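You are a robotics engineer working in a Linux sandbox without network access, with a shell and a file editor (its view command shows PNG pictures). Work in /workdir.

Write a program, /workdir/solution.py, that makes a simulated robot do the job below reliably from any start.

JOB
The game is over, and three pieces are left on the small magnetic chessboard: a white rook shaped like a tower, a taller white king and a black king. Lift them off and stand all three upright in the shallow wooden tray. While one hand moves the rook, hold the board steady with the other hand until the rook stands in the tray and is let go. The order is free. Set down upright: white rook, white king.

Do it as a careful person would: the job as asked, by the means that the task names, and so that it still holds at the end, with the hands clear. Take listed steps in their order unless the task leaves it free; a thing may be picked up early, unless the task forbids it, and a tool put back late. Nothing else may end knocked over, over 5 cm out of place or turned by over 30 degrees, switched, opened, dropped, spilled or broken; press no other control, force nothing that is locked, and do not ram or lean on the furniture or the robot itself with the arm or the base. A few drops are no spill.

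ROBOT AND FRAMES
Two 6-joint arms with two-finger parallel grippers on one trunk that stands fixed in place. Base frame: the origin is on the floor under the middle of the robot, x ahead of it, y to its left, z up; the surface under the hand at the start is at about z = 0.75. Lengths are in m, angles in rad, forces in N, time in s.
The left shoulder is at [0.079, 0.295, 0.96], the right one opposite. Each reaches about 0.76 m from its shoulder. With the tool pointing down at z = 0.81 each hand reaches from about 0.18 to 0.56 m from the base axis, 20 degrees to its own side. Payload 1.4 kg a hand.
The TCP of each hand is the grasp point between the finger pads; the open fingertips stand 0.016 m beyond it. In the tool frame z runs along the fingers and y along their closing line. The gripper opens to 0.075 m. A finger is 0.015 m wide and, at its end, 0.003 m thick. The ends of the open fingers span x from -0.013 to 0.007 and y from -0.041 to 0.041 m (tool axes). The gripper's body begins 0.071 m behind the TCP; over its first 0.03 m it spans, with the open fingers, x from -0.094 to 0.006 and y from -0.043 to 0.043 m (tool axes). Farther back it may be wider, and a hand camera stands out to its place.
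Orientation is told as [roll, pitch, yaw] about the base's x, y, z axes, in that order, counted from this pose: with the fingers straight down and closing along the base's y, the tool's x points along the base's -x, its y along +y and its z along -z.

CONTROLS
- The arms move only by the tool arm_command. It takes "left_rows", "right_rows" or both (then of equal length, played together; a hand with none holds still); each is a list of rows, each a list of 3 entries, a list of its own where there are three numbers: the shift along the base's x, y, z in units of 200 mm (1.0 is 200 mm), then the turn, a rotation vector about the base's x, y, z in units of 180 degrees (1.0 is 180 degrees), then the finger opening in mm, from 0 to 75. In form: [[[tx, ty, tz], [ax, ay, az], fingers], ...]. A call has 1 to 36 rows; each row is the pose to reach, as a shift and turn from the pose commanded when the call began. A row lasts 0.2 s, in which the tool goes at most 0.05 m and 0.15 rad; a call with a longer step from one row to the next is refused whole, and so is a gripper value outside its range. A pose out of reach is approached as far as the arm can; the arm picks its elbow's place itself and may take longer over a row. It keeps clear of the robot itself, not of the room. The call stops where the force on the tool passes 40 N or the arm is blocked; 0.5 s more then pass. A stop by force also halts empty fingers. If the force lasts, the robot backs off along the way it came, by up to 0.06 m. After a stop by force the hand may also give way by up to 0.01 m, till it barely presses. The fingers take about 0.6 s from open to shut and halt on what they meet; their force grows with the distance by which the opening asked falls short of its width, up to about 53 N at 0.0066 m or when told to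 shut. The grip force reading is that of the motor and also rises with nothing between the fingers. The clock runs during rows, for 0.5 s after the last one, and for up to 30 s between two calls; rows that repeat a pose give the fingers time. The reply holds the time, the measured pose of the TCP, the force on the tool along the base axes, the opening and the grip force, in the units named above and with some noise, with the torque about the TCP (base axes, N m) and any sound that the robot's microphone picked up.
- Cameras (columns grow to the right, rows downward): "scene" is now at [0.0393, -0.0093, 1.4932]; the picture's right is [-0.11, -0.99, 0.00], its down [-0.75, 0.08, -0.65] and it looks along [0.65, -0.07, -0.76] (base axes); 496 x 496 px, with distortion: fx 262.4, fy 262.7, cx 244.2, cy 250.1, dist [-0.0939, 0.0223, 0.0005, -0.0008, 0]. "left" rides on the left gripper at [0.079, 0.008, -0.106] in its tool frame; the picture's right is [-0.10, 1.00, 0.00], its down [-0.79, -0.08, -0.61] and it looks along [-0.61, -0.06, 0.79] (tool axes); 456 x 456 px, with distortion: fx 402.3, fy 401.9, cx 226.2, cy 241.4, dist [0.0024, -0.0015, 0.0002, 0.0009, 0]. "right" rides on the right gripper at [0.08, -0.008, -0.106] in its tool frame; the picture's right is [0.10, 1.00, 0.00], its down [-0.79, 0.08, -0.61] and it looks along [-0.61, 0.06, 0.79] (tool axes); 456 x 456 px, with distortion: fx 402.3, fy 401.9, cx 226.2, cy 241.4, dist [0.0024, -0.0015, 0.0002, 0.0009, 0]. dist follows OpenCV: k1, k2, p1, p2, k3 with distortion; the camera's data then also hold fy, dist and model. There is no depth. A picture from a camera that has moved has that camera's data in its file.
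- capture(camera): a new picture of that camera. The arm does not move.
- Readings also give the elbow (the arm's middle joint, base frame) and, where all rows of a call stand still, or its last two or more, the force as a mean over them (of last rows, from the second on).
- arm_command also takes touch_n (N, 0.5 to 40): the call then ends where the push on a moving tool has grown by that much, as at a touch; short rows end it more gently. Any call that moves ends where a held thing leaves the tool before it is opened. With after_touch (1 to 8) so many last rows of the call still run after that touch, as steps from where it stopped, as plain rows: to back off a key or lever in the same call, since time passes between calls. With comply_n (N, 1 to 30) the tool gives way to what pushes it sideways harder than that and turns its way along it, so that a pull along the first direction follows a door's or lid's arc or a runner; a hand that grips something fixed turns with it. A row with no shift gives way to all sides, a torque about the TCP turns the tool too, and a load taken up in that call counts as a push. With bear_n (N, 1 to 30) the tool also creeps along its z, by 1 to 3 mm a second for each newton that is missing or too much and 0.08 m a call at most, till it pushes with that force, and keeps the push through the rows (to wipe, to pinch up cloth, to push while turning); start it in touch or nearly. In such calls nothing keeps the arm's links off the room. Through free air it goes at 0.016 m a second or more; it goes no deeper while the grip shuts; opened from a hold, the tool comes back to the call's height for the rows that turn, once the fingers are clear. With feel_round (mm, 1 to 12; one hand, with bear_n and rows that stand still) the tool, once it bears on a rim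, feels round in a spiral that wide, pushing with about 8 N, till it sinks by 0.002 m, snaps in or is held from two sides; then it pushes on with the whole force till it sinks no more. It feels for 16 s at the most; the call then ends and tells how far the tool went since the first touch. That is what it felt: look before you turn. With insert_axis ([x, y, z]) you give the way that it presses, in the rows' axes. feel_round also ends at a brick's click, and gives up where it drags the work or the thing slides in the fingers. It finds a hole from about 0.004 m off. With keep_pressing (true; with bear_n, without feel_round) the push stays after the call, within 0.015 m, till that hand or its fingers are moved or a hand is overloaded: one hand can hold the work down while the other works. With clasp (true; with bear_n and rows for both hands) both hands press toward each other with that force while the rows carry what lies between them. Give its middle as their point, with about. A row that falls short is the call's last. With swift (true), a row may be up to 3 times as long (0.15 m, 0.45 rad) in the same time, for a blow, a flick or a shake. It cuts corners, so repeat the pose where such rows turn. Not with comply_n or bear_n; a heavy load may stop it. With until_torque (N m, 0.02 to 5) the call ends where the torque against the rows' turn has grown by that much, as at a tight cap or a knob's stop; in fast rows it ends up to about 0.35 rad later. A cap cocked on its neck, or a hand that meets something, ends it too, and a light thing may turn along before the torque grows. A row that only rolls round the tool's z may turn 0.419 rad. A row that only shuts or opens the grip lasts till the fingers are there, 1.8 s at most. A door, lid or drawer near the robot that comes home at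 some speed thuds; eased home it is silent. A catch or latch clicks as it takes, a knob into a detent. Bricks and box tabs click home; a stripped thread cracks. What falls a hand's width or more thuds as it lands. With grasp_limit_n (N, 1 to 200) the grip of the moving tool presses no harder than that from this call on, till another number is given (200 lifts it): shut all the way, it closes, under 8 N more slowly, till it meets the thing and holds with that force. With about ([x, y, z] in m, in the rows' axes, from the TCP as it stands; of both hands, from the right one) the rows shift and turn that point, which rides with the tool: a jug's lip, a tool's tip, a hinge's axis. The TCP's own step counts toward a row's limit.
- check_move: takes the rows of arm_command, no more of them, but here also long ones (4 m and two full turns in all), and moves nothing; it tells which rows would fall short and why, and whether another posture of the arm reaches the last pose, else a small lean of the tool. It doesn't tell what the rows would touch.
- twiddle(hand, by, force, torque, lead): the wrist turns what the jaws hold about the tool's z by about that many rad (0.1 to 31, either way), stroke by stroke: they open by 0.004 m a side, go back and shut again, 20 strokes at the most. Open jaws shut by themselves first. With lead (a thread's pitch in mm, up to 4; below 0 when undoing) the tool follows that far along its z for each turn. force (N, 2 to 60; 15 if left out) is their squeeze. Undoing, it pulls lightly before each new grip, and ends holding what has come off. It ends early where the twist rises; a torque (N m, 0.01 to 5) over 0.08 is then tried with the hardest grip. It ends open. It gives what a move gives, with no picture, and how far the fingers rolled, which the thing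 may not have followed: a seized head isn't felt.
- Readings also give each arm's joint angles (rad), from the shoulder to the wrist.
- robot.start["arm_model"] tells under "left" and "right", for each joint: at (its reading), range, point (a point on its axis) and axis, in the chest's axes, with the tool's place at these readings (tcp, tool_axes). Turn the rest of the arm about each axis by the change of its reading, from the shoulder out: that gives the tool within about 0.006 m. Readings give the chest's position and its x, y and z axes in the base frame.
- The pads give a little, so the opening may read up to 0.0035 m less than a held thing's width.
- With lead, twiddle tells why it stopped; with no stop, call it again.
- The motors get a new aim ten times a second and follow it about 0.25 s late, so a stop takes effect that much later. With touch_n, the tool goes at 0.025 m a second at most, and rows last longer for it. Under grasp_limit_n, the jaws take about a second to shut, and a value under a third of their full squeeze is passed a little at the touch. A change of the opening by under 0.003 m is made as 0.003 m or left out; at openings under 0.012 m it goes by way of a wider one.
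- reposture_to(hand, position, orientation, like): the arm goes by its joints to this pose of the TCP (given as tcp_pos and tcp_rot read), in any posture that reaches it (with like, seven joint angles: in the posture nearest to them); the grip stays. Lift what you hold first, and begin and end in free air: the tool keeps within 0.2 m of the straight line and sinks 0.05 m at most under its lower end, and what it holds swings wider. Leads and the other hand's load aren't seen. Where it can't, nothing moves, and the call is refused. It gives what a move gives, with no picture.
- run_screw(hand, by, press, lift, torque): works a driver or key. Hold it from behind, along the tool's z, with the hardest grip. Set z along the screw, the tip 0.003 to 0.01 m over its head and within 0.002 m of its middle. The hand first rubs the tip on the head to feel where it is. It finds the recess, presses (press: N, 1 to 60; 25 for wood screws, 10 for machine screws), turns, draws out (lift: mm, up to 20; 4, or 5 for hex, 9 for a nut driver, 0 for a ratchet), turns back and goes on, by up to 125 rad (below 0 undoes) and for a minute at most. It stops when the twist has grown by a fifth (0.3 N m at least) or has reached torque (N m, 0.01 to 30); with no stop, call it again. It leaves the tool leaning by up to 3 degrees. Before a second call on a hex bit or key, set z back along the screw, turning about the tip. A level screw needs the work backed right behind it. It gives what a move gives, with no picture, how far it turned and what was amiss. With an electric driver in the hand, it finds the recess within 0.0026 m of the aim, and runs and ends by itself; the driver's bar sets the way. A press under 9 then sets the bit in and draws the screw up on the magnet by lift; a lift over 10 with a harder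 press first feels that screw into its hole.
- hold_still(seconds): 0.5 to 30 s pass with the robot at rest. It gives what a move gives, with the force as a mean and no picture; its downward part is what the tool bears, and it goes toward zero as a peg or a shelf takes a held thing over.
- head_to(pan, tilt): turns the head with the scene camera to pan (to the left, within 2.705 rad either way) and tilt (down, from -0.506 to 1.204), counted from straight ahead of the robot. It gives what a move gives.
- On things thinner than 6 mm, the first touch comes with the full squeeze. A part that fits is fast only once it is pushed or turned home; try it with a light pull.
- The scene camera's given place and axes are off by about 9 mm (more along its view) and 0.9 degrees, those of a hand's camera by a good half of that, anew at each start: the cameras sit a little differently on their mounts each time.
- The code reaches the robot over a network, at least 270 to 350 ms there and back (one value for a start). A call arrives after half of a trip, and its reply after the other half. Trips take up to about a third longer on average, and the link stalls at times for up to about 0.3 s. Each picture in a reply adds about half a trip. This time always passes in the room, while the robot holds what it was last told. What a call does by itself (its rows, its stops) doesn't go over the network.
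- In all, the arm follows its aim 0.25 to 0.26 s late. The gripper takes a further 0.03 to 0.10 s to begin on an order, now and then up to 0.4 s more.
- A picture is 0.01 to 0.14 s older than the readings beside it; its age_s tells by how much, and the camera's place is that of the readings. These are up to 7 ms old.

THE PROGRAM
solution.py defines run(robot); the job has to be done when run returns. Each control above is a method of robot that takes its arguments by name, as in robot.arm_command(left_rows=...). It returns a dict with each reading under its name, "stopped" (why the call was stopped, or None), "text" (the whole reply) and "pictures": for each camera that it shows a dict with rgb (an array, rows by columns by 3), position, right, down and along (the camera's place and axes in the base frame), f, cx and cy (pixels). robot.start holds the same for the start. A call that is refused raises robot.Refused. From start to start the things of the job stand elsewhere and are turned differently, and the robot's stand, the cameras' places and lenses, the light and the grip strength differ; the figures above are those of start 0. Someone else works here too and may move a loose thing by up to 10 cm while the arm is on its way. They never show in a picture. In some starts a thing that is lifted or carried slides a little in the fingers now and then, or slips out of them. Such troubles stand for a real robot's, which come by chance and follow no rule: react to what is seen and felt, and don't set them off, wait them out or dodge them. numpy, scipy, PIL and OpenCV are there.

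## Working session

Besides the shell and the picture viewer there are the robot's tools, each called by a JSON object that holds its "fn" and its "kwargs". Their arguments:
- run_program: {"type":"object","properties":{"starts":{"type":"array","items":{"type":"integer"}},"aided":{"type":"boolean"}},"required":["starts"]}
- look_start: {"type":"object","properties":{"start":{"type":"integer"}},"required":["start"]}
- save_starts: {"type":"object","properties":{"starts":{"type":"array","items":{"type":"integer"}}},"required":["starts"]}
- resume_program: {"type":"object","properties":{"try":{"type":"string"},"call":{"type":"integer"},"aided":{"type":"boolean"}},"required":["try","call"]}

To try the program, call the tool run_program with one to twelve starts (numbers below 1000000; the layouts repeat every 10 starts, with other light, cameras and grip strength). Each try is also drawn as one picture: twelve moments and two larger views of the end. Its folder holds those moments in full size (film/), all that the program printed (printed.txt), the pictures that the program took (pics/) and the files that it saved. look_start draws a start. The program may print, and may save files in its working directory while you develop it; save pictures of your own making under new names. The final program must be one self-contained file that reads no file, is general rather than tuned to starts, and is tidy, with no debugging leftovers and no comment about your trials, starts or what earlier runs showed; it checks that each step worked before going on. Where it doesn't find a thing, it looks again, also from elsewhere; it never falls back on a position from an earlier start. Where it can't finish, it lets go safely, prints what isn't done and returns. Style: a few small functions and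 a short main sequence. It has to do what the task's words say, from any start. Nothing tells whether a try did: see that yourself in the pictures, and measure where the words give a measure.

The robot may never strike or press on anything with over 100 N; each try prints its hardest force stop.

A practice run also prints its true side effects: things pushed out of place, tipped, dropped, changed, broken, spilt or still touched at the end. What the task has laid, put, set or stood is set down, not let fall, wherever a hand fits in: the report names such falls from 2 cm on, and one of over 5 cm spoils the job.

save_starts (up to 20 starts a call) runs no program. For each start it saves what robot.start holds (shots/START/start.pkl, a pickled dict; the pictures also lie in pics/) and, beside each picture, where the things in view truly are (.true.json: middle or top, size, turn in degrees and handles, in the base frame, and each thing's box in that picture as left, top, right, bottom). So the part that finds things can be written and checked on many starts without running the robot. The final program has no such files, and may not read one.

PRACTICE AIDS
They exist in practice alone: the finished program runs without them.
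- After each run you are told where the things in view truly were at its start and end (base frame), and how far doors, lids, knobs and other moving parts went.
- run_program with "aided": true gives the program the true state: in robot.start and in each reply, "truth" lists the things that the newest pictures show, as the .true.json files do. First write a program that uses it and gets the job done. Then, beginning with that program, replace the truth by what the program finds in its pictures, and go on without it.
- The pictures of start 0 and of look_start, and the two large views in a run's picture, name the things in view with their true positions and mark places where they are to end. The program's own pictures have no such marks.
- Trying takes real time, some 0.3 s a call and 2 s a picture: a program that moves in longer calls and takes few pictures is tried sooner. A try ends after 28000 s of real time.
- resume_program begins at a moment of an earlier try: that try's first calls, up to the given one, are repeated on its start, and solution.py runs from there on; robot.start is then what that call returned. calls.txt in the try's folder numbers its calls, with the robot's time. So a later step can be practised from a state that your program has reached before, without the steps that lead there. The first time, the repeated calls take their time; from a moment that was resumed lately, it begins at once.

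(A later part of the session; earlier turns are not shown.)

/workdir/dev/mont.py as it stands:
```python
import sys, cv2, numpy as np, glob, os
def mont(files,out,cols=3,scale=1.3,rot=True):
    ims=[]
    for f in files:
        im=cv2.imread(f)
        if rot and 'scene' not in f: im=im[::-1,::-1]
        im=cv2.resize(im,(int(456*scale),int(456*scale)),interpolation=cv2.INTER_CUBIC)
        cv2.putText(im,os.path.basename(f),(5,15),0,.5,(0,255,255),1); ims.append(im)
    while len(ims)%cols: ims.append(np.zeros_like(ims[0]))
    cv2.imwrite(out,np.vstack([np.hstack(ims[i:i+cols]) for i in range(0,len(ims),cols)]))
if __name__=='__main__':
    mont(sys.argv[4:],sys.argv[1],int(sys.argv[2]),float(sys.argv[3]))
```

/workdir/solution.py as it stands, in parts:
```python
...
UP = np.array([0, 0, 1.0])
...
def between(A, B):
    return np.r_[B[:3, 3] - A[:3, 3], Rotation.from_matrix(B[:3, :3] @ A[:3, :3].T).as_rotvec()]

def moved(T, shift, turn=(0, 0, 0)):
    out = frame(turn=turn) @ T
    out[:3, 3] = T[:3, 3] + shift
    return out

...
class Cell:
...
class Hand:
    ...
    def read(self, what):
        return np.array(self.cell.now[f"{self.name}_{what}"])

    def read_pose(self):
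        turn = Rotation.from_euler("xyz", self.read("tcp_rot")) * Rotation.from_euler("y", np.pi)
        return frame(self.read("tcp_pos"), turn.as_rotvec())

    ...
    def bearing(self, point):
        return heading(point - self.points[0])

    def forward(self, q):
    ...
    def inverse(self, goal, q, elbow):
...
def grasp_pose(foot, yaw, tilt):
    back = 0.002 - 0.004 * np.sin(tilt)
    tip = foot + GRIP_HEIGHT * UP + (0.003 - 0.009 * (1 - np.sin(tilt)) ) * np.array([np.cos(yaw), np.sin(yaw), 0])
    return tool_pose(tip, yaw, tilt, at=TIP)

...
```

```bash
cd /workdir; cut -c1-260 runs/006_start0/printed.txt | head -150
```

```text
  t=2.3 left move [-69.7  95.8  29.2] miss [ 0.8 -0.8 -0.4] [-0.3  0.1 -0.1] F [4.2, -0.7, 1.1] op 0.0751  []
  t=5.1 right move [ -15.6 -192.4    3.2] miss [ 1.5  1.  -0.8] [ 0.1  0.  -0. ] F [3.6, -0.2, 1.1] op 0.0751  []
scene board 0.89 [0.61  0.12  0.761] 0.0
   TRUTH start {'folding chessboard': ([0.566, 0.1, 0.755], -90.0, 0), 'wooden piece tray': ([0.436, -0.004, 0.757], 105.0, 0)}
  t=12.3 left move [ 257.9 -171.4 -104.4] miss [ 0.8 -0.5  0.2] [ 0.2 -0.1  0.2] F [-6.6, 2.4, -1.4] op 0.0751  []
tips 0.975 [ 0.   0.1 -0.  -0.1]
mount [-5.2 -3.2  1.9]
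   board fit 95 of 110 0.04
   sight left [ 9.  16.4  3. ] [ 3.4 -3.  -0.4]
  t=16.9 left move [-259.9  151.4  104.1] miss [-3.7  2.5 -2. ] [-0.   0.6  0.4] F [4.9, -2.2, 2.3] op 0.0751  []
  t=22.6 right move [ 245.5  380.8 -120.2] miss [0.4 1.  1.2] [-0.1  0.1 -0.1] F [-12.1, -9.7, 0.0] op 0.0751  []
tips 0.994 [ 0.  -0.6 -0.1  0.6]
mount [ 4.  -3.7 -3.7]
   board fit 10 of 112 3.66
   board fit 95 of 112 0.13
   sight right [ 14.9   4.2 -14.7] [-2.5  3.8  0.4]
pieces {'black king': (np.float64(0.2), array([ -7.6, -54.4])), 'white rook': (np.float64(0.91), array([-54.4, -54. ])), 'white king': (np.float64(0.93), array([ -7.6, -23.2]))} [np.float64(1.84), np.float64(1.84)]
HOLD tilt 35.0
  t=28.6 left move [ 262.5 -119.1 -142.1] miss [1.6 0.2 1.6] [-0.  -0.2 -0. ] F [-4.3, 0.9, 0.3] op 0.0  []
   board fit 96 of 110 0.07
   sight left [ 5.2 -0.4  4.4] [-0.5 -0.7 -0.3]
  t=30.9 left move [ -3.5   0.6 -44.9] miss [-2.   0.4 -1.1] [ 0.4  0.3 -0.2] F [0.3, 0.0, 1.8] op 0.0  []
  t=32.5 left move [-2.1  0.5 -1.1] miss [ 3.8 -1.   3. ] [-0.2 -0.9 -0.1] F [1.1, 0.0, -1.1] op 0.0  []
  t=34.1 left move [ 3.8 -0.9  3. ] miss [-0.3 -0.  -0. ] [0.2 0.2 0.2] F [0.6, -0.8, -1.2] op 0.0  []
   board fit 65 of 79 0.06
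   sight left [-0.2 -0.6 -0.7] [0.  0.1 0. ]
  t=37.2 left move [ -0.1   0.6 -17.3] miss [-5.1  2.  -9.5] [ 0.2  1.4 -0.3] F [-0.8, -0.2, 4.5] op 0.0  []
   board fit 65 of 76 0.05
   sight left [-3.   1.1  1.3] [-0.2 -0.2  0.6]
   TRUTH held {'white rook': ([0.548, 0.045, 0.77], -99.0, 0), 'folding chessboard': ([0.569, 0.099, 0.755], -91.0, 0), 'black king': ([0.595, 0.044, 0.773], -91.0, 0), 'white king': ([0.595, 0.075, 0.773], -91.0, 0), 'wooden piece tray': ([0.436, -0.004, 0.75
   tip on board [-0.0373  0.053   0.001 ]
PICK white rook right [36. 30.]
  t=39.4 right move [ -5.7 -19.3  -4.2] miss [ 2.  -1.6  4. ] [ 0.6 -0.4 -0.1] F [5.5, 5.7, -1.2] op 0.0209  []
   board fit 64 of 83 0.12
   sight right [-5.2  4.7  0.7] [0.1 0.1 1.2]
  t=41.5 right move [  6.9  -6.3 -16.8] miss [-0.9  4.6 -1.7] [ 0.4 -0.2  0.5] F [1.0, 2.8, 2.3] op 0.0209  []
  t=43.2 right move [-0.9  4.4 -1.7] miss [0.7 3.6 5.8] [ 0.2 -0.3  0.4] F [-9.5, -6.9, 0.1] op 0.0209  []
  t=44.8 right move [0.7 3.5 5.8] miss [-1.2  0.2 -1.4] [ 0.   0.3 -0. ] F [-5.6, -4.3, 0.1] op 0.0209  []
  t=46.4 right move [-1.1  0.2 -1.3] miss [-0.2 -0.3 -1.8] [-0.1  0.   0.2] F [-2.5, -2.5, 0.2] op 0.0209  []
   board fit 50 of 70 0.13
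   sight right [ 1.8 -2.3  1. ] [-0.1 -0.2 -0.5]
  t=48.5 right move [-1.9  1.9 -2.7] miss [-0.1 -1.4 -2.2] [-0.1  0.2 -0.1] F [-2.6, -3.6, 0.8] op 0.0209  []
  t=50.1 right move [-0.  -1.3 -2.1] miss [-0.8  0.2  0.8] [-0.1  0.  -0.1] F [0.3, 0.4, 1.9] op 0.0209  []
   board fit 51 of 67 0.12
   sight right [-1.   1.2  0.2] [0.1 0.1 0.4]
   piece (np.float64(0.9960894570073585), array([-0.054 , -0.0536,  0.    ])) [-0.0544 -0.054   0.    ]
  t=52.8 right move [  0.1  -0.8 -23.5] miss [ 1.3 -1.5 -0.2] [-0.3 -0.3 -0.4] F [-1.0, -0.5, 1.0] op 0.0209  []
   board fit 29 of 41 0.14
   sight right [ 0.6 -0.7  0.3] [ 0.  -0.  -0.1]
   at grasp [ 0.7 -0.8 -0.4]
  t=55.7 right grip 0 0.0061 17.6 None
   board fit 30 of 39 0.11
   sight right [ 0.9 -0.4 -0.5] [-0.  -0.1  0.2]
   TRUTH gripped {'white rook': ([0.548, 0.045, 0.77], -99.0, 1), 'folding chessboard': ([0.569, 0.098, 0.755], -91.0, 0), 'black king': ([0.594, 0.044, 0.773], -91.0, 0), 'white king': ([0.595, 0.075, 0.773], -91.0, 0), 'wooden piece tray': ([0.436, -0.004, 0
  t=58.8 right move [ 0. -0. 28.] miss [0.8 1.5 1.8] [ 0.2 -0.3 -0. ] F [0.7, -1.6, -0.7] op 0.0061  []
   board fit 51 of 65 0.12
   sight right [-0.5  0.6 -1. ] [-0.1  0.1  0. ]
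   TRUTH lifted {'white rook': ([0.547, 0.044, 0.795], -99.0, 1), 'folding chessboard': ([0.569, 0.098, 0.755], -91.0, 0), 'black king': ([0.594, 0.044, 0.773], -91.0, 0), 'white king': ([0.595, 0.075, 0.773], -91.0, 0), 'wooden piece tray': ([0.436, -0.004, 0
   believed [0.5551 0.0638 0.7833]
  t=63.2 right move [-126.3  -40.6    5.5] miss [-0.6  0.9 -2.3] [-0.1 -0.   0.2] F [4.6, 2.9, -0.9] op 0.0061  []
   TRUTH over tray {'white rook': ([0.423, 0.003, 0.804], -95.0, 1), 'folding chessboard': ([0.569, 0.098, 0.755], -91.0, 0), 'black king': ([0.594, 0.044, 0.773], -91.0, 0), 'white king': ([0.595, 0.075, 0.773], -91.0, 0), 'wooden piece tray': ([0.436, -0.004
   believed [0.4288 0.0241 0.7913]
  t=65.8 right move [ -0.6   0.9 -22.3] miss [ 0.9  0.3 -0.5] [ 0.   0.  -0.2] F [-0.2, -0.7, 2.6] op 0.0061  []
   TRUTH near tray {'white rook': ([0.422, 0.003, 0.784], -95.0, 1), 'folding chessboard': ([0.569, 0.098, 0.755], -91.0, 0), 'black king': ([0.594, 0.044, 0.773], -91.0, 0), 'white king': ([0.595, 0.075, 0.773], -91.0, 0), 'wooden piece tray': ([0.436, -0.004
   believed [0.4274 0.0247 0.7695]
  t=69.1 right move [  0.8   0.3 -20.5] miss [ 0.6 -0.9  0.1] [ 0.1 -0.1 -0.2] F [0.4, 0.3, 2.9] op 0.0061  []
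   TRUTH down {'white rook': ([0.422, 0.004, 0.763], -95.0, 1), 'folding chessboard': ([0.57, 0.098, 0.755], -91.0, 0), 'black king': ([0.594, 0.043, 0.773], -91.0, 0), 'white king': ([0.595, 0.074, 0.773], -91.0, 0), 'wooden piece tray': ([0.436, -0.004, 0.75
   believed [0.4276 0.0259 0.7489]
  t=71.1 right grip 20 0.02 0.0 None
   TRUTH released {'white rook': ([0.422, 0.004, 0.763], -95.0, 0), 'folding chessboard': ([0.57, 0.098, 0.755], -91.0, 0), 'black king': ([0.595, 0.043, 0.773], -91.0, 0), 'white king': ([0.595, 0.074, 0.773], -91.0, 0), 'wooden piece tray': ([0.436, -0.004, 
  t=74.4 right move [ 0.  0. 40.] miss [0.6 1.2 2.5] [ 0.  -0.2  0.2] F [-0.1, -0.2, -2.9] op 0.02  []
   TRUTH clear {'white rook': ([0.422, 0.004, 0.763], -95.0, 0), 'folding chessboard': ([0.57, 0.098, 0.755], -91.0, 0), 'black king': ([0.595, 0.043, 0.773], -91.0, 0), 'white king': ([0.595, 0.074, 0.773], -91.0, 0), 'wooden piece tray': ([0.436, -0.004, 0.7
left force [-1.8, 0.8, 4.1] [0.02, 0.03, 0.0]
   board fit 67 of 76 0.05
   sight left [-0.9  0.4  0. ] [0.  0.  0.5]
   tip on board [-0.0372  0.053   0.0009]
  t=78.3 left move [-2.7  1.2 59.3] miss [ 5.7 -2.5 10.6] [-0.4 -1.3 -0.4] F [-0.3, -0.3, -2.3] op 0.0  []
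  t=82.0 left move [-263.   120.3  142.8] miss [-1.2  1.3 -2.9] [ 0.5 -0.   0.2] F [3.6, -1.1, 0.6] op 0.0  []
  t=83.6 left move [-1.2  1.3 -3.1] miss [ 1.3 -1.3 -1.3] [-0.2  0.  -0.1] F [3.0, -0.6, 2.1] op 0.0  []
PICK black king right [34. 32.]
Traceback (most recent call last):
  File "solution.py", line 464, in run
    main(robot)
    ~~~~^^^^^^^
  File "solution.py", line 512, in main
    transfer(cell, hand, name, board, pieces[name], tray, spot)
    ~~~~~~~~^^^^^^^^^^^^^^^^^^^^^^^^^^^^^^^^^^^^^^^^^^^^^^^^^^^
  File "solution.py", line 426, in transfer
    hand.move(moved(hover, 0.02 * UP)); hand.sight(board)
    ~~~~~~~~~^^^^^^^^^^^^^^^^^^^^^^^^^
  File "solution.py", line 340, in move
    raise Trouble(f"the {self.name} hand cannot reach there")
<run_path>.Trouble: the right hand cannot reach there
```

View /workdir/runs/006_start0/film.png

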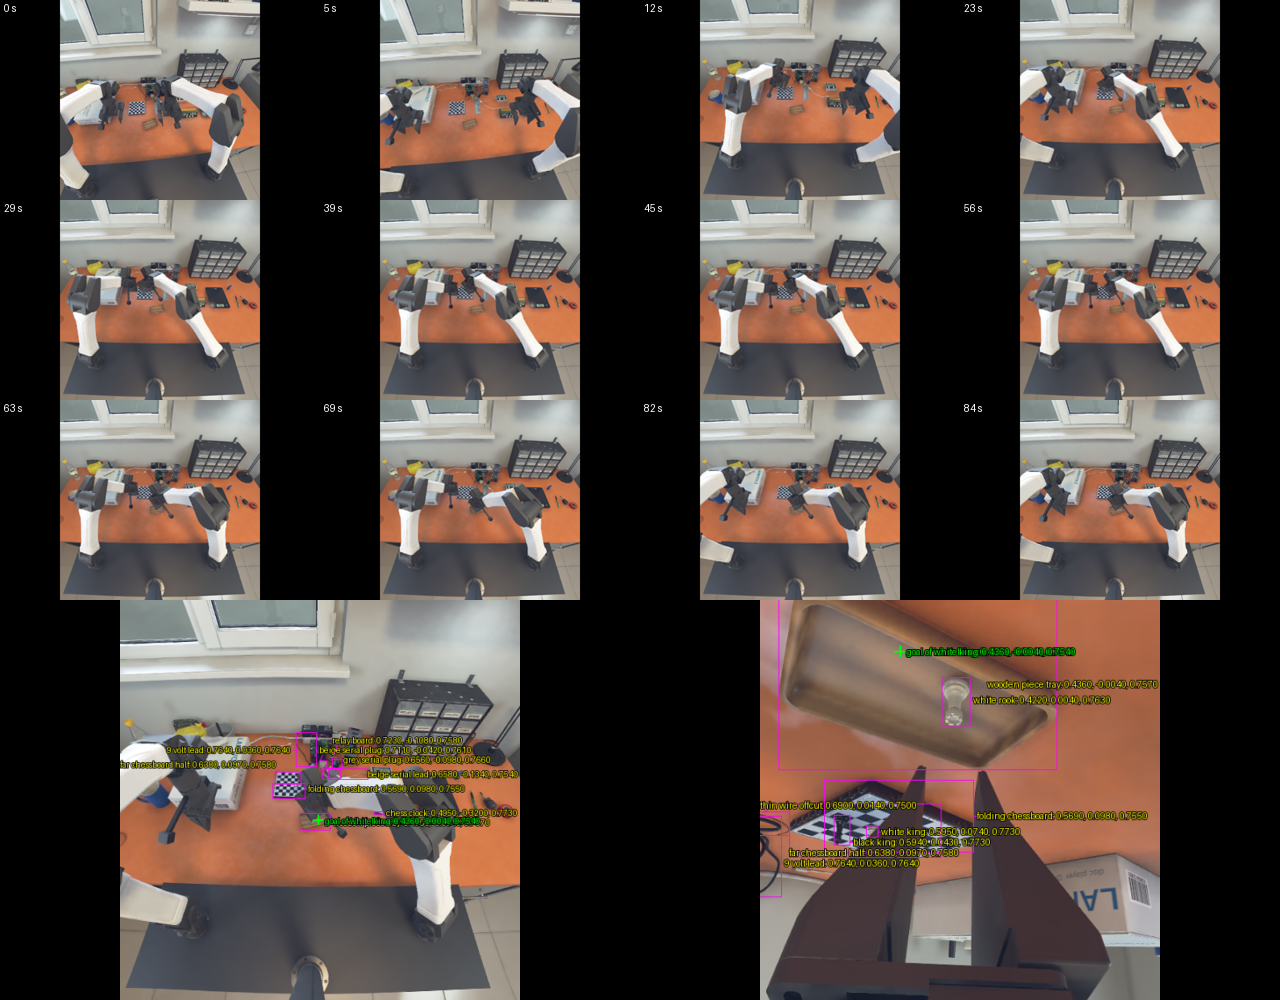

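```bash
cd /workdir; ls runs/006_start0/pics | grep png | tr '\n' ' '; python3 dev/mont.py pics/m.png 5 0.8 $(ls runs/006_start0/pics/*.png | tail -15)
```

```text
000_left.png 000_right.png 000_scene.png 005_scene.png 006_left.png 009_left.png 010_left.png 012_right.png 015_right.png 016_right.png 019_left.png 024_left.png 026_left.png 029_right.png 035_right.png 039_right.png 041_right.png 044_right.png 046_right.png 049_right.png 051_right.png 054_right.png 056_right.png 059_right.png 060_left.png 
```

View /workdir/pics/m.png

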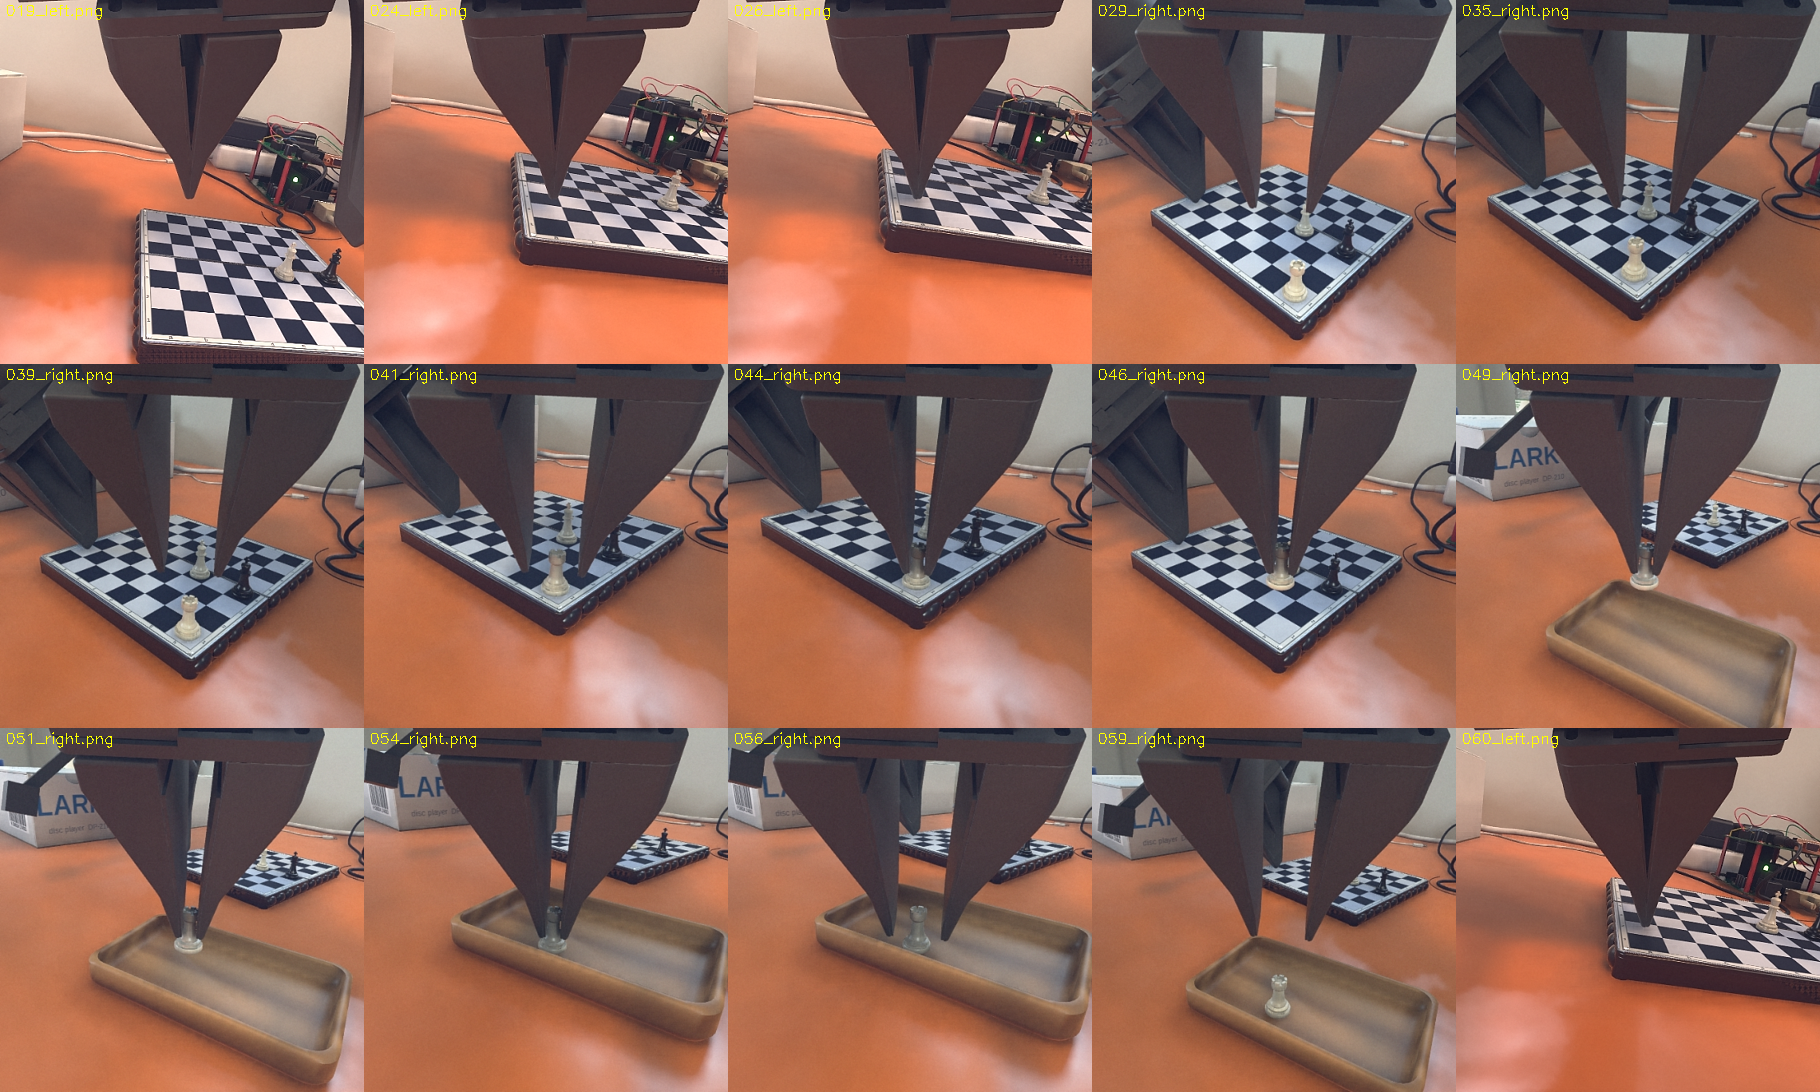

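```bash
cd /workdir; cat > dev/t7.py <<'E'
import pickle, numpy as np, sys
D=pickle.load(open(sys.argv[1]+'/debug.pkl','rb'))
for d in D:
    if d['camera']=='right':
        n=d['now']; print(n['time_s'], n['right_tcp_pos'], n['right_tcp_rot'], n['right_joint angles'], n['right_opening'], d['picture'].get('age_s'), np.round(d['picture']['position'],4))
print(D[-1]['now']['text'])
print(D[-1]['picture'].keys())
s=pickle.load(open('shots/0/start.pkl','rb')); print(s['arm_model'])
E
python3 dev/t7.py runs/006_start0; cat runs/006_start0/calls.txt | tr '\n' ';'
```

```text
16.9 [0.2981, -0.3012, 0.9707] [-0.002, 0.002, 0.0] [-0.003, 0.04, 0.0, 1.822, 1.281, 1.573, -0.002] 0.0751 0.101 [ 0.218 -0.309  1.077]
22.6 [0.5432, 0.0786, 0.8493] [0.0, -0.665, 0.653] [0.667, 1.054, 0.0, 0.855, 0.569, 1.58, 0.01] 0.0751 0.097 [ 0.4459 -0.0057  0.8839]
22.6 [0.5432, 0.0786, 0.8493] [0.0, -0.665, 0.653] [0.667, 1.054, 0.0, 0.855, 0.569, 1.58, 0.01] 0.0751 0.101 [ 0.446  -0.0056  0.8839]
39.4 [0.5359, 0.0619, 0.8415] [-0.014, -0.592, 0.639] [0.656, 1.052, 0.0, 0.859, 0.639, 1.595, 0.014] 0.0209 0.081 [ 0.4383 -0.0182  0.8852]
46.4 [0.543, 0.0559, 0.8264] [-0.007, -0.606, 0.609] [0.641, 1.059, 0.0, 0.909, 0.565, 1.595, 0.026] 0.0209 0.095 [ 0.4431 -0.0218  0.8681]
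50.1 [0.5419, 0.0575, 0.8229] [-0.003, -0.604, 0.619] [0.641, 1.065, 0.0, 0.913, 0.559, 1.585, 0.017] 0.0209 0.076 [ 0.4433 -0.0223  0.8648]
52.8 [0.5408, 0.058, 0.7996] [0.0, -0.602, 0.616] [0.644, 1.093, 0.0, 0.955, 0.492, 1.587, 0.023] 0.0209 0.079 [ 0.4419 -0.0209  0.8417]
55.7 [0.5407, 0.0575, 0.7972] [-0.009, -0.6, 0.616] [0.644, 1.096, 0.0, 0.958, 0.487, 1.595, 0.024] 0.0061 0.092 [ 0.4415 -0.021   0.8395]
58.8 [0.54, 0.0561, 0.8235] [-0.009, -0.593, 0.616] [0.642, 1.066, 0.0, 0.906, 0.578, 1.593, 0.023] 0.0061 0.072 [ 0.4412 -0.022   0.8669]
63.2 [0.4143, 0.0146, 0.8313] [0.002, -0.604, 0.693] [0.73, 0.552, 0.0, 1.806, 0.182, 1.59, 0.031] 0.0061 0.073 [ 0.322  -0.0721  0.8732]
65.8 [0.4129, 0.0152, 0.8095] [0.0, -0.604, 0.702] [0.733, 0.593, 0.0, 1.836, 0.108, 1.588, 0.026] 0.0061 0.082 [ 0.3214 -0.0724  0.8516]
69.1 [0.4132, 0.0164, 0.789] [0.0, -0.602, 0.702] [0.735, 0.644, 0.0, 1.85, 0.045, 1.59, 0.028] 0.0061 0.089 [ 0.3217 -0.0711  0.8311]
71.1 [0.4131, 0.0164, 0.7888] [0.0, -0.602, 0.702] [0.735, 0.644, 0.0, 1.85, 0.045, 1.59, 0.028] 0.02 0.075 [ 0.3215 -0.0711  0.831 ]
74.4 [0.4125, 0.0153, 0.8263] [0.002, -0.599, 0.697] [0.733, 0.56, 0.0, 1.812, 0.173, 1.59, 0.03] 0.02 0.071 [ 0.3211 -0.0717  0.869 ]
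time_s: 74.4
left_tcp_pos: [0.5634, 0.1583, 0.7749]
left_tcp_rot: [-0.381, -0.567, 0.168]
left_contact_force: [-1.8, 0.8, 4.1]
left_moment: [0.02, 0.03, 0.0]
left_opening: 0.0
left_finger_force: 37.1
left_joint angles: [0.195, 0.813, 0.0, 1.653, 0.024, 1.398, 0.307]
left_elbow: [0.2678, 0.2591, 1.141]
right_tcp_pos: [0.4125, 0.0153, 0.8263]
right_tcp_rot: [0.002, -0.599, 0.697]
right_contact_force: [-0.1, -0.2, -2.9]
right_moment: [0.03, -0.06, 0.0]
right_opening: 0.02
right_finger_force: 0.0
right_joint angles: [0.733, 0.56, 0.0, 1.812, 0.173, 1.59, 0.03]
right_elbow: [0.179, -0.1931, 1.184]
right joints allow a turn about the tool's z of: [2.094, -2.094]
chest position: [-0.0001, 0.0003, 0.96]
chest axes: [[1.0, 0.0, 0.0001], [0.0, 1.0, 0.0], [-0.0001, 0.0, 1.0]]
head pan, tilt: [0.0, 0.979]
dict_keys(['position', 'right', 'down', 'along', 'f', 'cx', 'cy', 'fy', 'dist', 'model', 'age_s', 'rgb'])
{'left': {'at': [0.26546, 0.37123, 0.0, 1.53851, 1.23342, 1.57307, 0.26459], 'range': [[-2.58309, 3.01942], [-1.53589, 2.05949], [0.0, 0.0], [0.03491, 3.05433], [-1.53589, 1.53589], [0.03491, 3.10669], [-2.05949, 2.05949]], 'point': [[0.06, 0.3, -0.0409], [0.0793, 0.2947, 0.0], [0.0793, 0.2947, 0.0], [0.1717, 0.2696, 0.246], [0.4139, 0.2037, 0.2212], [0.4519, 0.1934, 0.1471], [0.4138, 0.2039, 0.1119]], 'axis': [[0.0, 0.0, -1.0], [0.2624, 0.965, 0.0], [0.0, 0.0, 0.0], [0.2624, 0.965, 0.0], [0.2624, 0.965, 0.0], [0.965, -0.2624, -0.0014], [0.0008, -0.0026, 1.0]], 'slides': [False, False, False, False, False, False, False], 'tcp': [0.3697, 0.2043, -0.0191], 'tool_axes': [[-1.0, 0.0008, 0.0008], [0.0008, 1.0, 0.0026], [-0.0008, 0.0026, -1.0]]}, 'right': {'at': [0.56706, 0.31206, 0.0, 1.51407, 1.30394, 1.56294, 0.56496], 'range': [[-2.58309, 3.01942], [-1.53589, 2.05949], [0.0, 0.0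], [0.03491, 3.05433], [-1.53589, 1.53589], [0.03491, 3.10669], [-2.05949, 2.05949]], 'point': [[0.06, -0.3, -0.0409], [0.0769, -0.2892, 0.0], [0.0769, -0.2892, 0.0], [0.1452, -0.2457, 0.2512], [0.358, -0.1102, 0.2474], [0.392, -0.0886, 0.1739], [0.3589, -0.1094, 0.1381]], 'axis': [[0.0, 0.0, 1.0], [-0.5371, 0.8435, 0.0], [0.0, 0.0, 0.0], [-0.5371, 0.8435, 0.0], [-0.5371, 0.8435, 0.0], [-0.8435, -0.537, -0.0114], [0.0054, 0.0128, -0.9999]], 'slides': [False, False, False, False, False, False, False], 'tcp': [0.3156, -0.1078, 0.0069], 'tool_axes': [[-1.0, -0.0021, -0.0054], [-0.0022, 0.9999, 0.0128], [0.0054, 0.0128, -0.9999]]}}
1 2.3 s arm_command;2 5.1 s arm_command;3 6.5 s head_to;4 6.8 s capture;5 7.9 s capture;6 12.3 s arm_command;7 12.6 s capture;8 13.0 s capture;9 16.9 s arm_command;10 17.2 s capture;11 22.6 s arm_command;12 22.9 s capture;13 23.3 s capture;14 28.6 s arm_command;15 28.9 s capture;16 30.9 s arm_command;17 32.5 s arm_command;18 34.1 s arm_command;19 34.4 s capture;20 37.2 s arm_command;21 37.5 s capture;22 39.4 s arm_command;23 39.7 s capture;24 41.5 s arm_command;25 43.2 s arm_command;26 44.8 s arm_command;27 46.4 s arm_command;28 46.7 s capture;29 48.5 s arm_command;30 50.1 s arm_command;31 50.4 s capture;32 52.8 s arm_command;33 53.1 s capture;34 55.7 s arm_command;35 56.0 s capture;36 58.8 s arm_command;37 59.1 s capture;38 63.2 s arm_command;39 63.5 s capture;40 65.8 s arm_command;41 66.1 s capture;42 69.1 s arm_command;43 69.4 s capture;44 71.1 s arm_command;45 71.4 s capture;46 74.4 s arm_command;47 74.7 s capture;48 75.1 s capture;49 78.3 s arm_command;50 82.0 s arm_command;51 83.6 s arm_command;
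```

```bash
cd /workdir; cat > dev/t8.py <<'E'
import pickle, numpy as np, sys
sys.path.insert(0,'.')
from solution import *
D=pickle.load(open('runs/006_start0/debug.pkl','rb'))
class R: start=pickle.load(open('shots/0/start.pkl','rb'))
cell=Cell(R); h=Hand(cell,'right')
d=[d for d in D if d['camera']=='right'][-1]
cell.now=d['now']; h.fix=inv(h.read_pose())@d['pose']
print(h.fix.round(3))
foot=np.array([0.602,0.066,0.761])
for tilt in (30,32,34,36,38):
  for up in (0,0.024,0.044):
    g=moved(grasp_pose(foot,h.bearing(foot),np.radians(tilt)),up*UP)
    q=h.inverse(g@inv(h.fix),np.array([h.bearing(foot),1.0,1.2,0.6,1.57,0]),0.05)
    print(tilt,up,None if q is None else q.round(2))
E
python3 dev/t8.py
```

```text
[[ 0.997  0.021  0.08  -0.002]
 [-0.022  1.     0.021 -0.001]
 [-0.08  -0.022  0.997  0.019]
 [ 0.     0.     0.     1.   ]]
30 0 None
30 0.024 None
30 0.044 None
32 0 [0.6  1.32 0.51 0.67 1.6  0.03]
32 0.024 [0.6  1.34 0.38 0.78 1.6  0.03]
32 0.044 None
34 0 [0.6  1.24 0.7  0.53 1.6  0.03]
34 0.024 [0.6  1.22 0.64 0.61 1.6  0.03]
34 0.044 [0.6  1.22 0.57 0.69 1.6  0.03]
36 0 [0.6  1.18 0.83 0.42 1.6  0.03]
36 0.024 [0.6  1.15 0.79 0.49 1.6  0.03]
36 0.044 [0.6  1.14 0.74 0.56 1.6  0.03]
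38 0 [0.6  1.14 0.93 0.32 1.6  0.03]
38 0.024 [0.6  1.11 0.9  0.39 1.6  0.03]
38 0.044 [0.6  1.09 0.86 0.45 1.6  0.03]
```

```bash
cd /workdir; cat dev/fric.py; python3 dev/fric.py 2>&1 | tail -30; cat dev/common.py | head -60
```

```text
import sys; sys.path.insert(0,'dev')
from kin import *
for run,st in [('004_start1',1),('004_start6',6)]:
    s=pickle.load(open(f'shots/{st}/start.pkl','rb')); log=pickle.load(open(f'runs/{run}/log.pkl','rb'))
    A={h:Arm(s,h) for h in ['left','right']}
    prev=None
    for r in log:
        if 'mark' in r: print(r)
        if 'cmd' not in r: continue
        h='right' if np.linalg.norm(np.array(r['right_tcp_pos'])-r['cmd'][0])<.05 else 'left'
        q=np.array(r[h+'_joint angles'])[[0,1,3,4,5,6]]
        qc,e=A[h].ik(*r['cmd'],q)
        p,R=A[h].fk(q)
        if st==1 or h=='right': print(st,h[0],'dcmd',None if prev is None else ((qc-prev)*1000).round(0),'q-qc',((q-qc)*1000).round(0),'fkerr',((p-r[h+'_tcp_pos'])*1000).round(1))
        prev=qc
6 r dcmd [ -0. -10.  19.  -9.  -0.  -0.] q-qc [ 1.  7. -5.  8.  0. -3.] fkerr [-0.8  0.2 -0.3]
6 r dcmd [ -0. -10.  18.  -9.  -0.  -0.] q-qc [-1. 16. -9. 10.  0. -3.] fkerr [ 0.3 -0.2  0.3]
6 r dcmd [ -0. -10.  18.  -9.  -0.  -0.] q-qc [-1. 18. -9. 11.  0. -3.] fkerr [ 0.1 -0.3 -0.4]
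6 r dcmd [-0. -9. 18. -9. -0. -0.] q-qc [-1. 18. -8.  9.  0. -3.] fkerr [ 0.2 -0.3 -0.1]
6 r dcmd [  0.   9. -18.   9.   0.   0.] q-qc [-1.  9. 10.  0.  0. -3.] fkerr [ 0.1 -0.2 -0.1]
6 r dcmd [ 6.  0. -0.  0.  5.  4.] q-qc [-3.  9. 10.  2. -3. -6.] fkerr [-0.6 -0.2 -0.7]
6 r dcmd [ 6.  0. -0.  0.  5.  4.] q-qc [-2.  9.  7.  2. -5. -8.] fkerr [-0.6  0.3 -0.6]
6 r dcmd [ 6.  0. -0.  0.  5.  4.] q-qc [-3.  8.  8.  2. -4. -7.] fkerr [-0.4 -0.4 -0.8]
6 r dcmd [ 6.  0. -0.  0.  5.  4.] q-qc [-3.  6.  8.  2. -5. -7.] fkerr [-0.5 -0.2 -0. ]
6 r dcmd [-6. -0.  0. -0. -5. -4.] q-qc [ 1.  6.  8.  2. -0. -3.] fkerr [-0.6 -0.1 -0. ]
6 r dcmd [-6. -0.  0. -0. -5. -4.] q-qc [ 4.  7.  7.  2.  2. -1.] fkerr [-0.3 -0.4 -0.2]
6 r dcmd [-6. -0.  0. -0. -5. -4.] q-qc [5. 7. 7. 2. 5. 3.] fkerr [ 0.1 -0.7 -0.3]
6 r dcmd [-6. -0.  0. -0. -5. -4.] q-qc [4. 7. 7. 0. 5. 3.] fkerr [ 0.1 -0.3 -0. ]
6 r dcmd [-6.  0. -0.  0. -5. -4.] q-qc [4. 7. 7. 0. 5. 4.] fkerr [-0.4 -0.3 -0.3]
6 r dcmd [ 6. -0.  0. -0.  5.  4.] q-qc [-1.  7.  5.  0.  2.  0.] fkerr [ 0.5 -0.3  0.3]
6 r dcmd [ 0. -7. -2.  8.  0. -0.] q-qc [ 1. 13.  7. -4.  2.  0.] fkerr [-0.7  0.2 -0.5]
6 r dcmd [-0. -7. -2.  9. -0. -0.] q-qc [ 1. 17.  7. -5.  2.  0.] fkerr [-0.4  0.3  0. ]
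6 r dcmd [-0. -6. -2.  9. -0.  0.] q-qc [-3. 14.  9. -6.  0.  0.] fkerr [-0.1 -0.4  0.1]
6 r dcmd [-0. -6. -2.  9. -0.  0.] q-qc [-1. 16.  9. -6.  2.  0.] fkerr [ 0.3 -0.4 -0.3]
6 r dcmd [ 0.  6.  2. -9.  0. -0.] q-qc [1. 9. 7. 3. 2. 0.] fkerr [-0.4  0.3 -0.4]
6 r dcmd [-0.  6.  2. -9.  0. -0.] q-qc [-1.  3.  5.  9.  2.  0.] fkerr [ 0.3 -0.3 -0.1]
6 r dcmd [-0.  7.  2. -9. -0. -0.] q-qc [ 1. -4.  3. 11.  2.  0.] fkerr [-0.1  0.1 -0.1]
6 r dcmd [ 0.  7.  2. -8.  0.  0.] q-qc [ -1. -10.   1.   7.   2.   0.] fkerr [ 0.6 -0.4  0.5]
6 r dcmd [-0.  7.  2. -8. -0.  0.] q-qc [ -1. -14.  -1.  11.   2.   0.] fkerr [ 0.3 -0.6 -0. ]
6 r dcmd [-0. -7. -2.  8. -0. -0.] q-qc [ 1. -7.  1.  2.  2.  0.] fkerr [-0.4  0.2 -0.2]
6 r dcmd [0. 0. 0. 0. 0. 0.] q-qc [ 1. -7.  1.  2.  2.  0.] fkerr [-0.4  0.2 -0.1]
6 r dcmd [0. 0. 0. 0. 0. 0.] q-qc [ 1. -7.  1.  2.  2.  0.] fkerr [-0.4  0.2 -0.1]
6 r dcmd [0. 0. 0. 0. 0. 0.] q-qc [ 1. -7.  1.  2.  2.  0.] fkerr [-0.4  0.2 -0. ]
{'mark': 'views'}
{'mark': 'steps'}
import pickle, numpy as np, cv2
from scipy.spatial.transform import Rotation as Rot
DOWN=np.diag([-1.,1,-1])
def ori(yaw,tilt):
    return Rot.from_euler('z',np.radians(yaw)).as_matrix()@Rot.from_euler('y',-np.radians(tilt)).as_matrix()@DOWN
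def pose(r,h):
    return np.array(r[h+'_tcp_pos']),Rot.from_euler('xyz',r[h+'_tcp_rot']).as_matrix()@DOWN
class X:
    def __init__(s,robot):
        s.robot=robot; s.r=robot.start; s.cmd={h:pose(s.r,h) for h in ['left','right']}
        s.op={h:min(75,s.r[h+'_opening']*1000) for h in ['left','right']}; s.log=[]
    def go(s,h,p,R=None,op=None,step=0.03,hold=2,**kw):
        p0,R0=s.cmd[h]; R=R0 if R is None else R; op=s.op[h] if op is None else op
        d=np.array(p)-p0; w=Rot.from_matrix(R@R0.T).as_rotvec()
        n=max(1,int(np.ceil(max(np.linalg.norm(d)/step,np.linalg.norm(w)/0.12))))
        rows=[[list(d*min(1,k/n)/.2),list(w*min(1,k/n)/np.pi),op] for k in range(1,n+1+hold)]
        s.r=s.robot.arm_command(**{h+'_rows':rows},**kw)
        s.cmd[h]=(np.array(p),R); s.op[h]=op
        pp,RR=pose(s.r,h)
        print('go',h,np.round(p,4),'err mm',np.round((pp-p)*1000,1),'deg',np.degrees(Rot.from_matrix(RR@R.T).as_rotvec()).round(2),'F',s.r[h+'_contact_force'],'op',s.r[h+'_opening'],'stop',s.r['stopped'],'pics',list(s.r['pictures']),'t',s.r['time_s'])
        s.log.append(s.r)
        return s.r
    def cap(s,c):
        r=s.robot.capture(camera=c); s.log.append(r); return r
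    def save(s):
        pickle.dump(s.log,open('log.pkl','wb'))
```

```bash
cd /workdir; cat > dev/t9.py <<'E'
import sys; sys.path.insert(0,'.')
import pickle, numpy as np
from solution import *
X=[];Y=[]
for run,st in [('004_start1',1),('004_start6',6)]:
    class R: start=pickle.load(open(f'shots/{st}/start.pkl','rb'))
    cell=Cell(R); H={h:Hand(cell,h) for h in ('left','right')}
    log=pickle.load(open(f'runs/{run}/log.pkl','rb'))
    X=[];Y=[]
    for r in log:
        if 'cmd' not in r: continue
        h='right' if np.linalg.norm(np.array(r['right_tcp_pos'])-r['cmd'][0])<.05 else 'left'
        hand=H[h]; cell.now=r
        q=hand.read('joint angles')[hand.joints]
        T,J=hand.forward(q)
        C=np.eye(4); C[:3,3]=r['cmd'][0]; C[:3,:3]=r['cmd'][1]
        dq=np.linalg.solve(J,between(hand.read_pose(),C))
        w=np.r_[r.get(h+'_mean force',r[h+'_contact_force']),r[h+'_moment']]
        X.append(dq);Y.append(-J.T@w)
    X=np.array(X);Y=np.array(Y)
    for j in range(6):
        p=np.polyfit(X[:,j],Y[:,j],1); print(st,j,'K',p.round(2),'corr',np.corrcoef(X[:,j],Y[:,j])[0,1].round(2),'dq range',(np.percentile(X[:,j],[5,95])*1000).round(1),'tau',np.percentile(Y[:,j],[5,95]).round(2))
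E
python3 dev/t9.py
```

```text
1 0 K [ 0.06 -0.06] corr 0.2 dq range [ -3.1 836.2] tau [-0.25  0.15]
1 1 K [ 0.7  -0.29] corr 0.32 dq range [-16.2 598.8] tau [-1.35  0.75]
1 2 K [-0.44 -0.15] corr -0.06 dq range [-202.1   29.6] tau [-1.45  1.41]
1 3 K [ 0.11 -0.05] corr 0.13 dq range [-1322.5    12.6] tau [-0.84  0.85]
1 4 K [-0.15  0.02] corr -0.39 dq range [ -7. 267.] tau [-0.07  0.09]
1 5 K [-0.01 -0.  ] corr -0.24 dq range [  -8.1 1420.3] tau [-0.07  0.04]
6 0 K [5.526e+01 5.000e-02] corr 0.75 dq range [-6.2  3.6] tau [-0.33  0.32]
6 1 K [37.47 -0.14] corr 0.56 dq range [-16.8  11.9] tau [-1.34  0.72]
6 2 K [ 1.0051e+02 -5.0000e-02] corr 0.61 dq range [-8.5  8.3] tau [-1.58  1.42]
6 3 K [-26.11  -0.15] corr -0.24 dq range [-15.2   6.5] tau [-0.92  0.9 ]
6 4 K [-5.4  -0.01] corr -0.4 dq range [-9.3  5.4] tau [-0.1   0.09]
6 5 K [7.62 0.  ] corr 0.73 dq range [-7.8  7.3] tau [-0.07  0.07]
```

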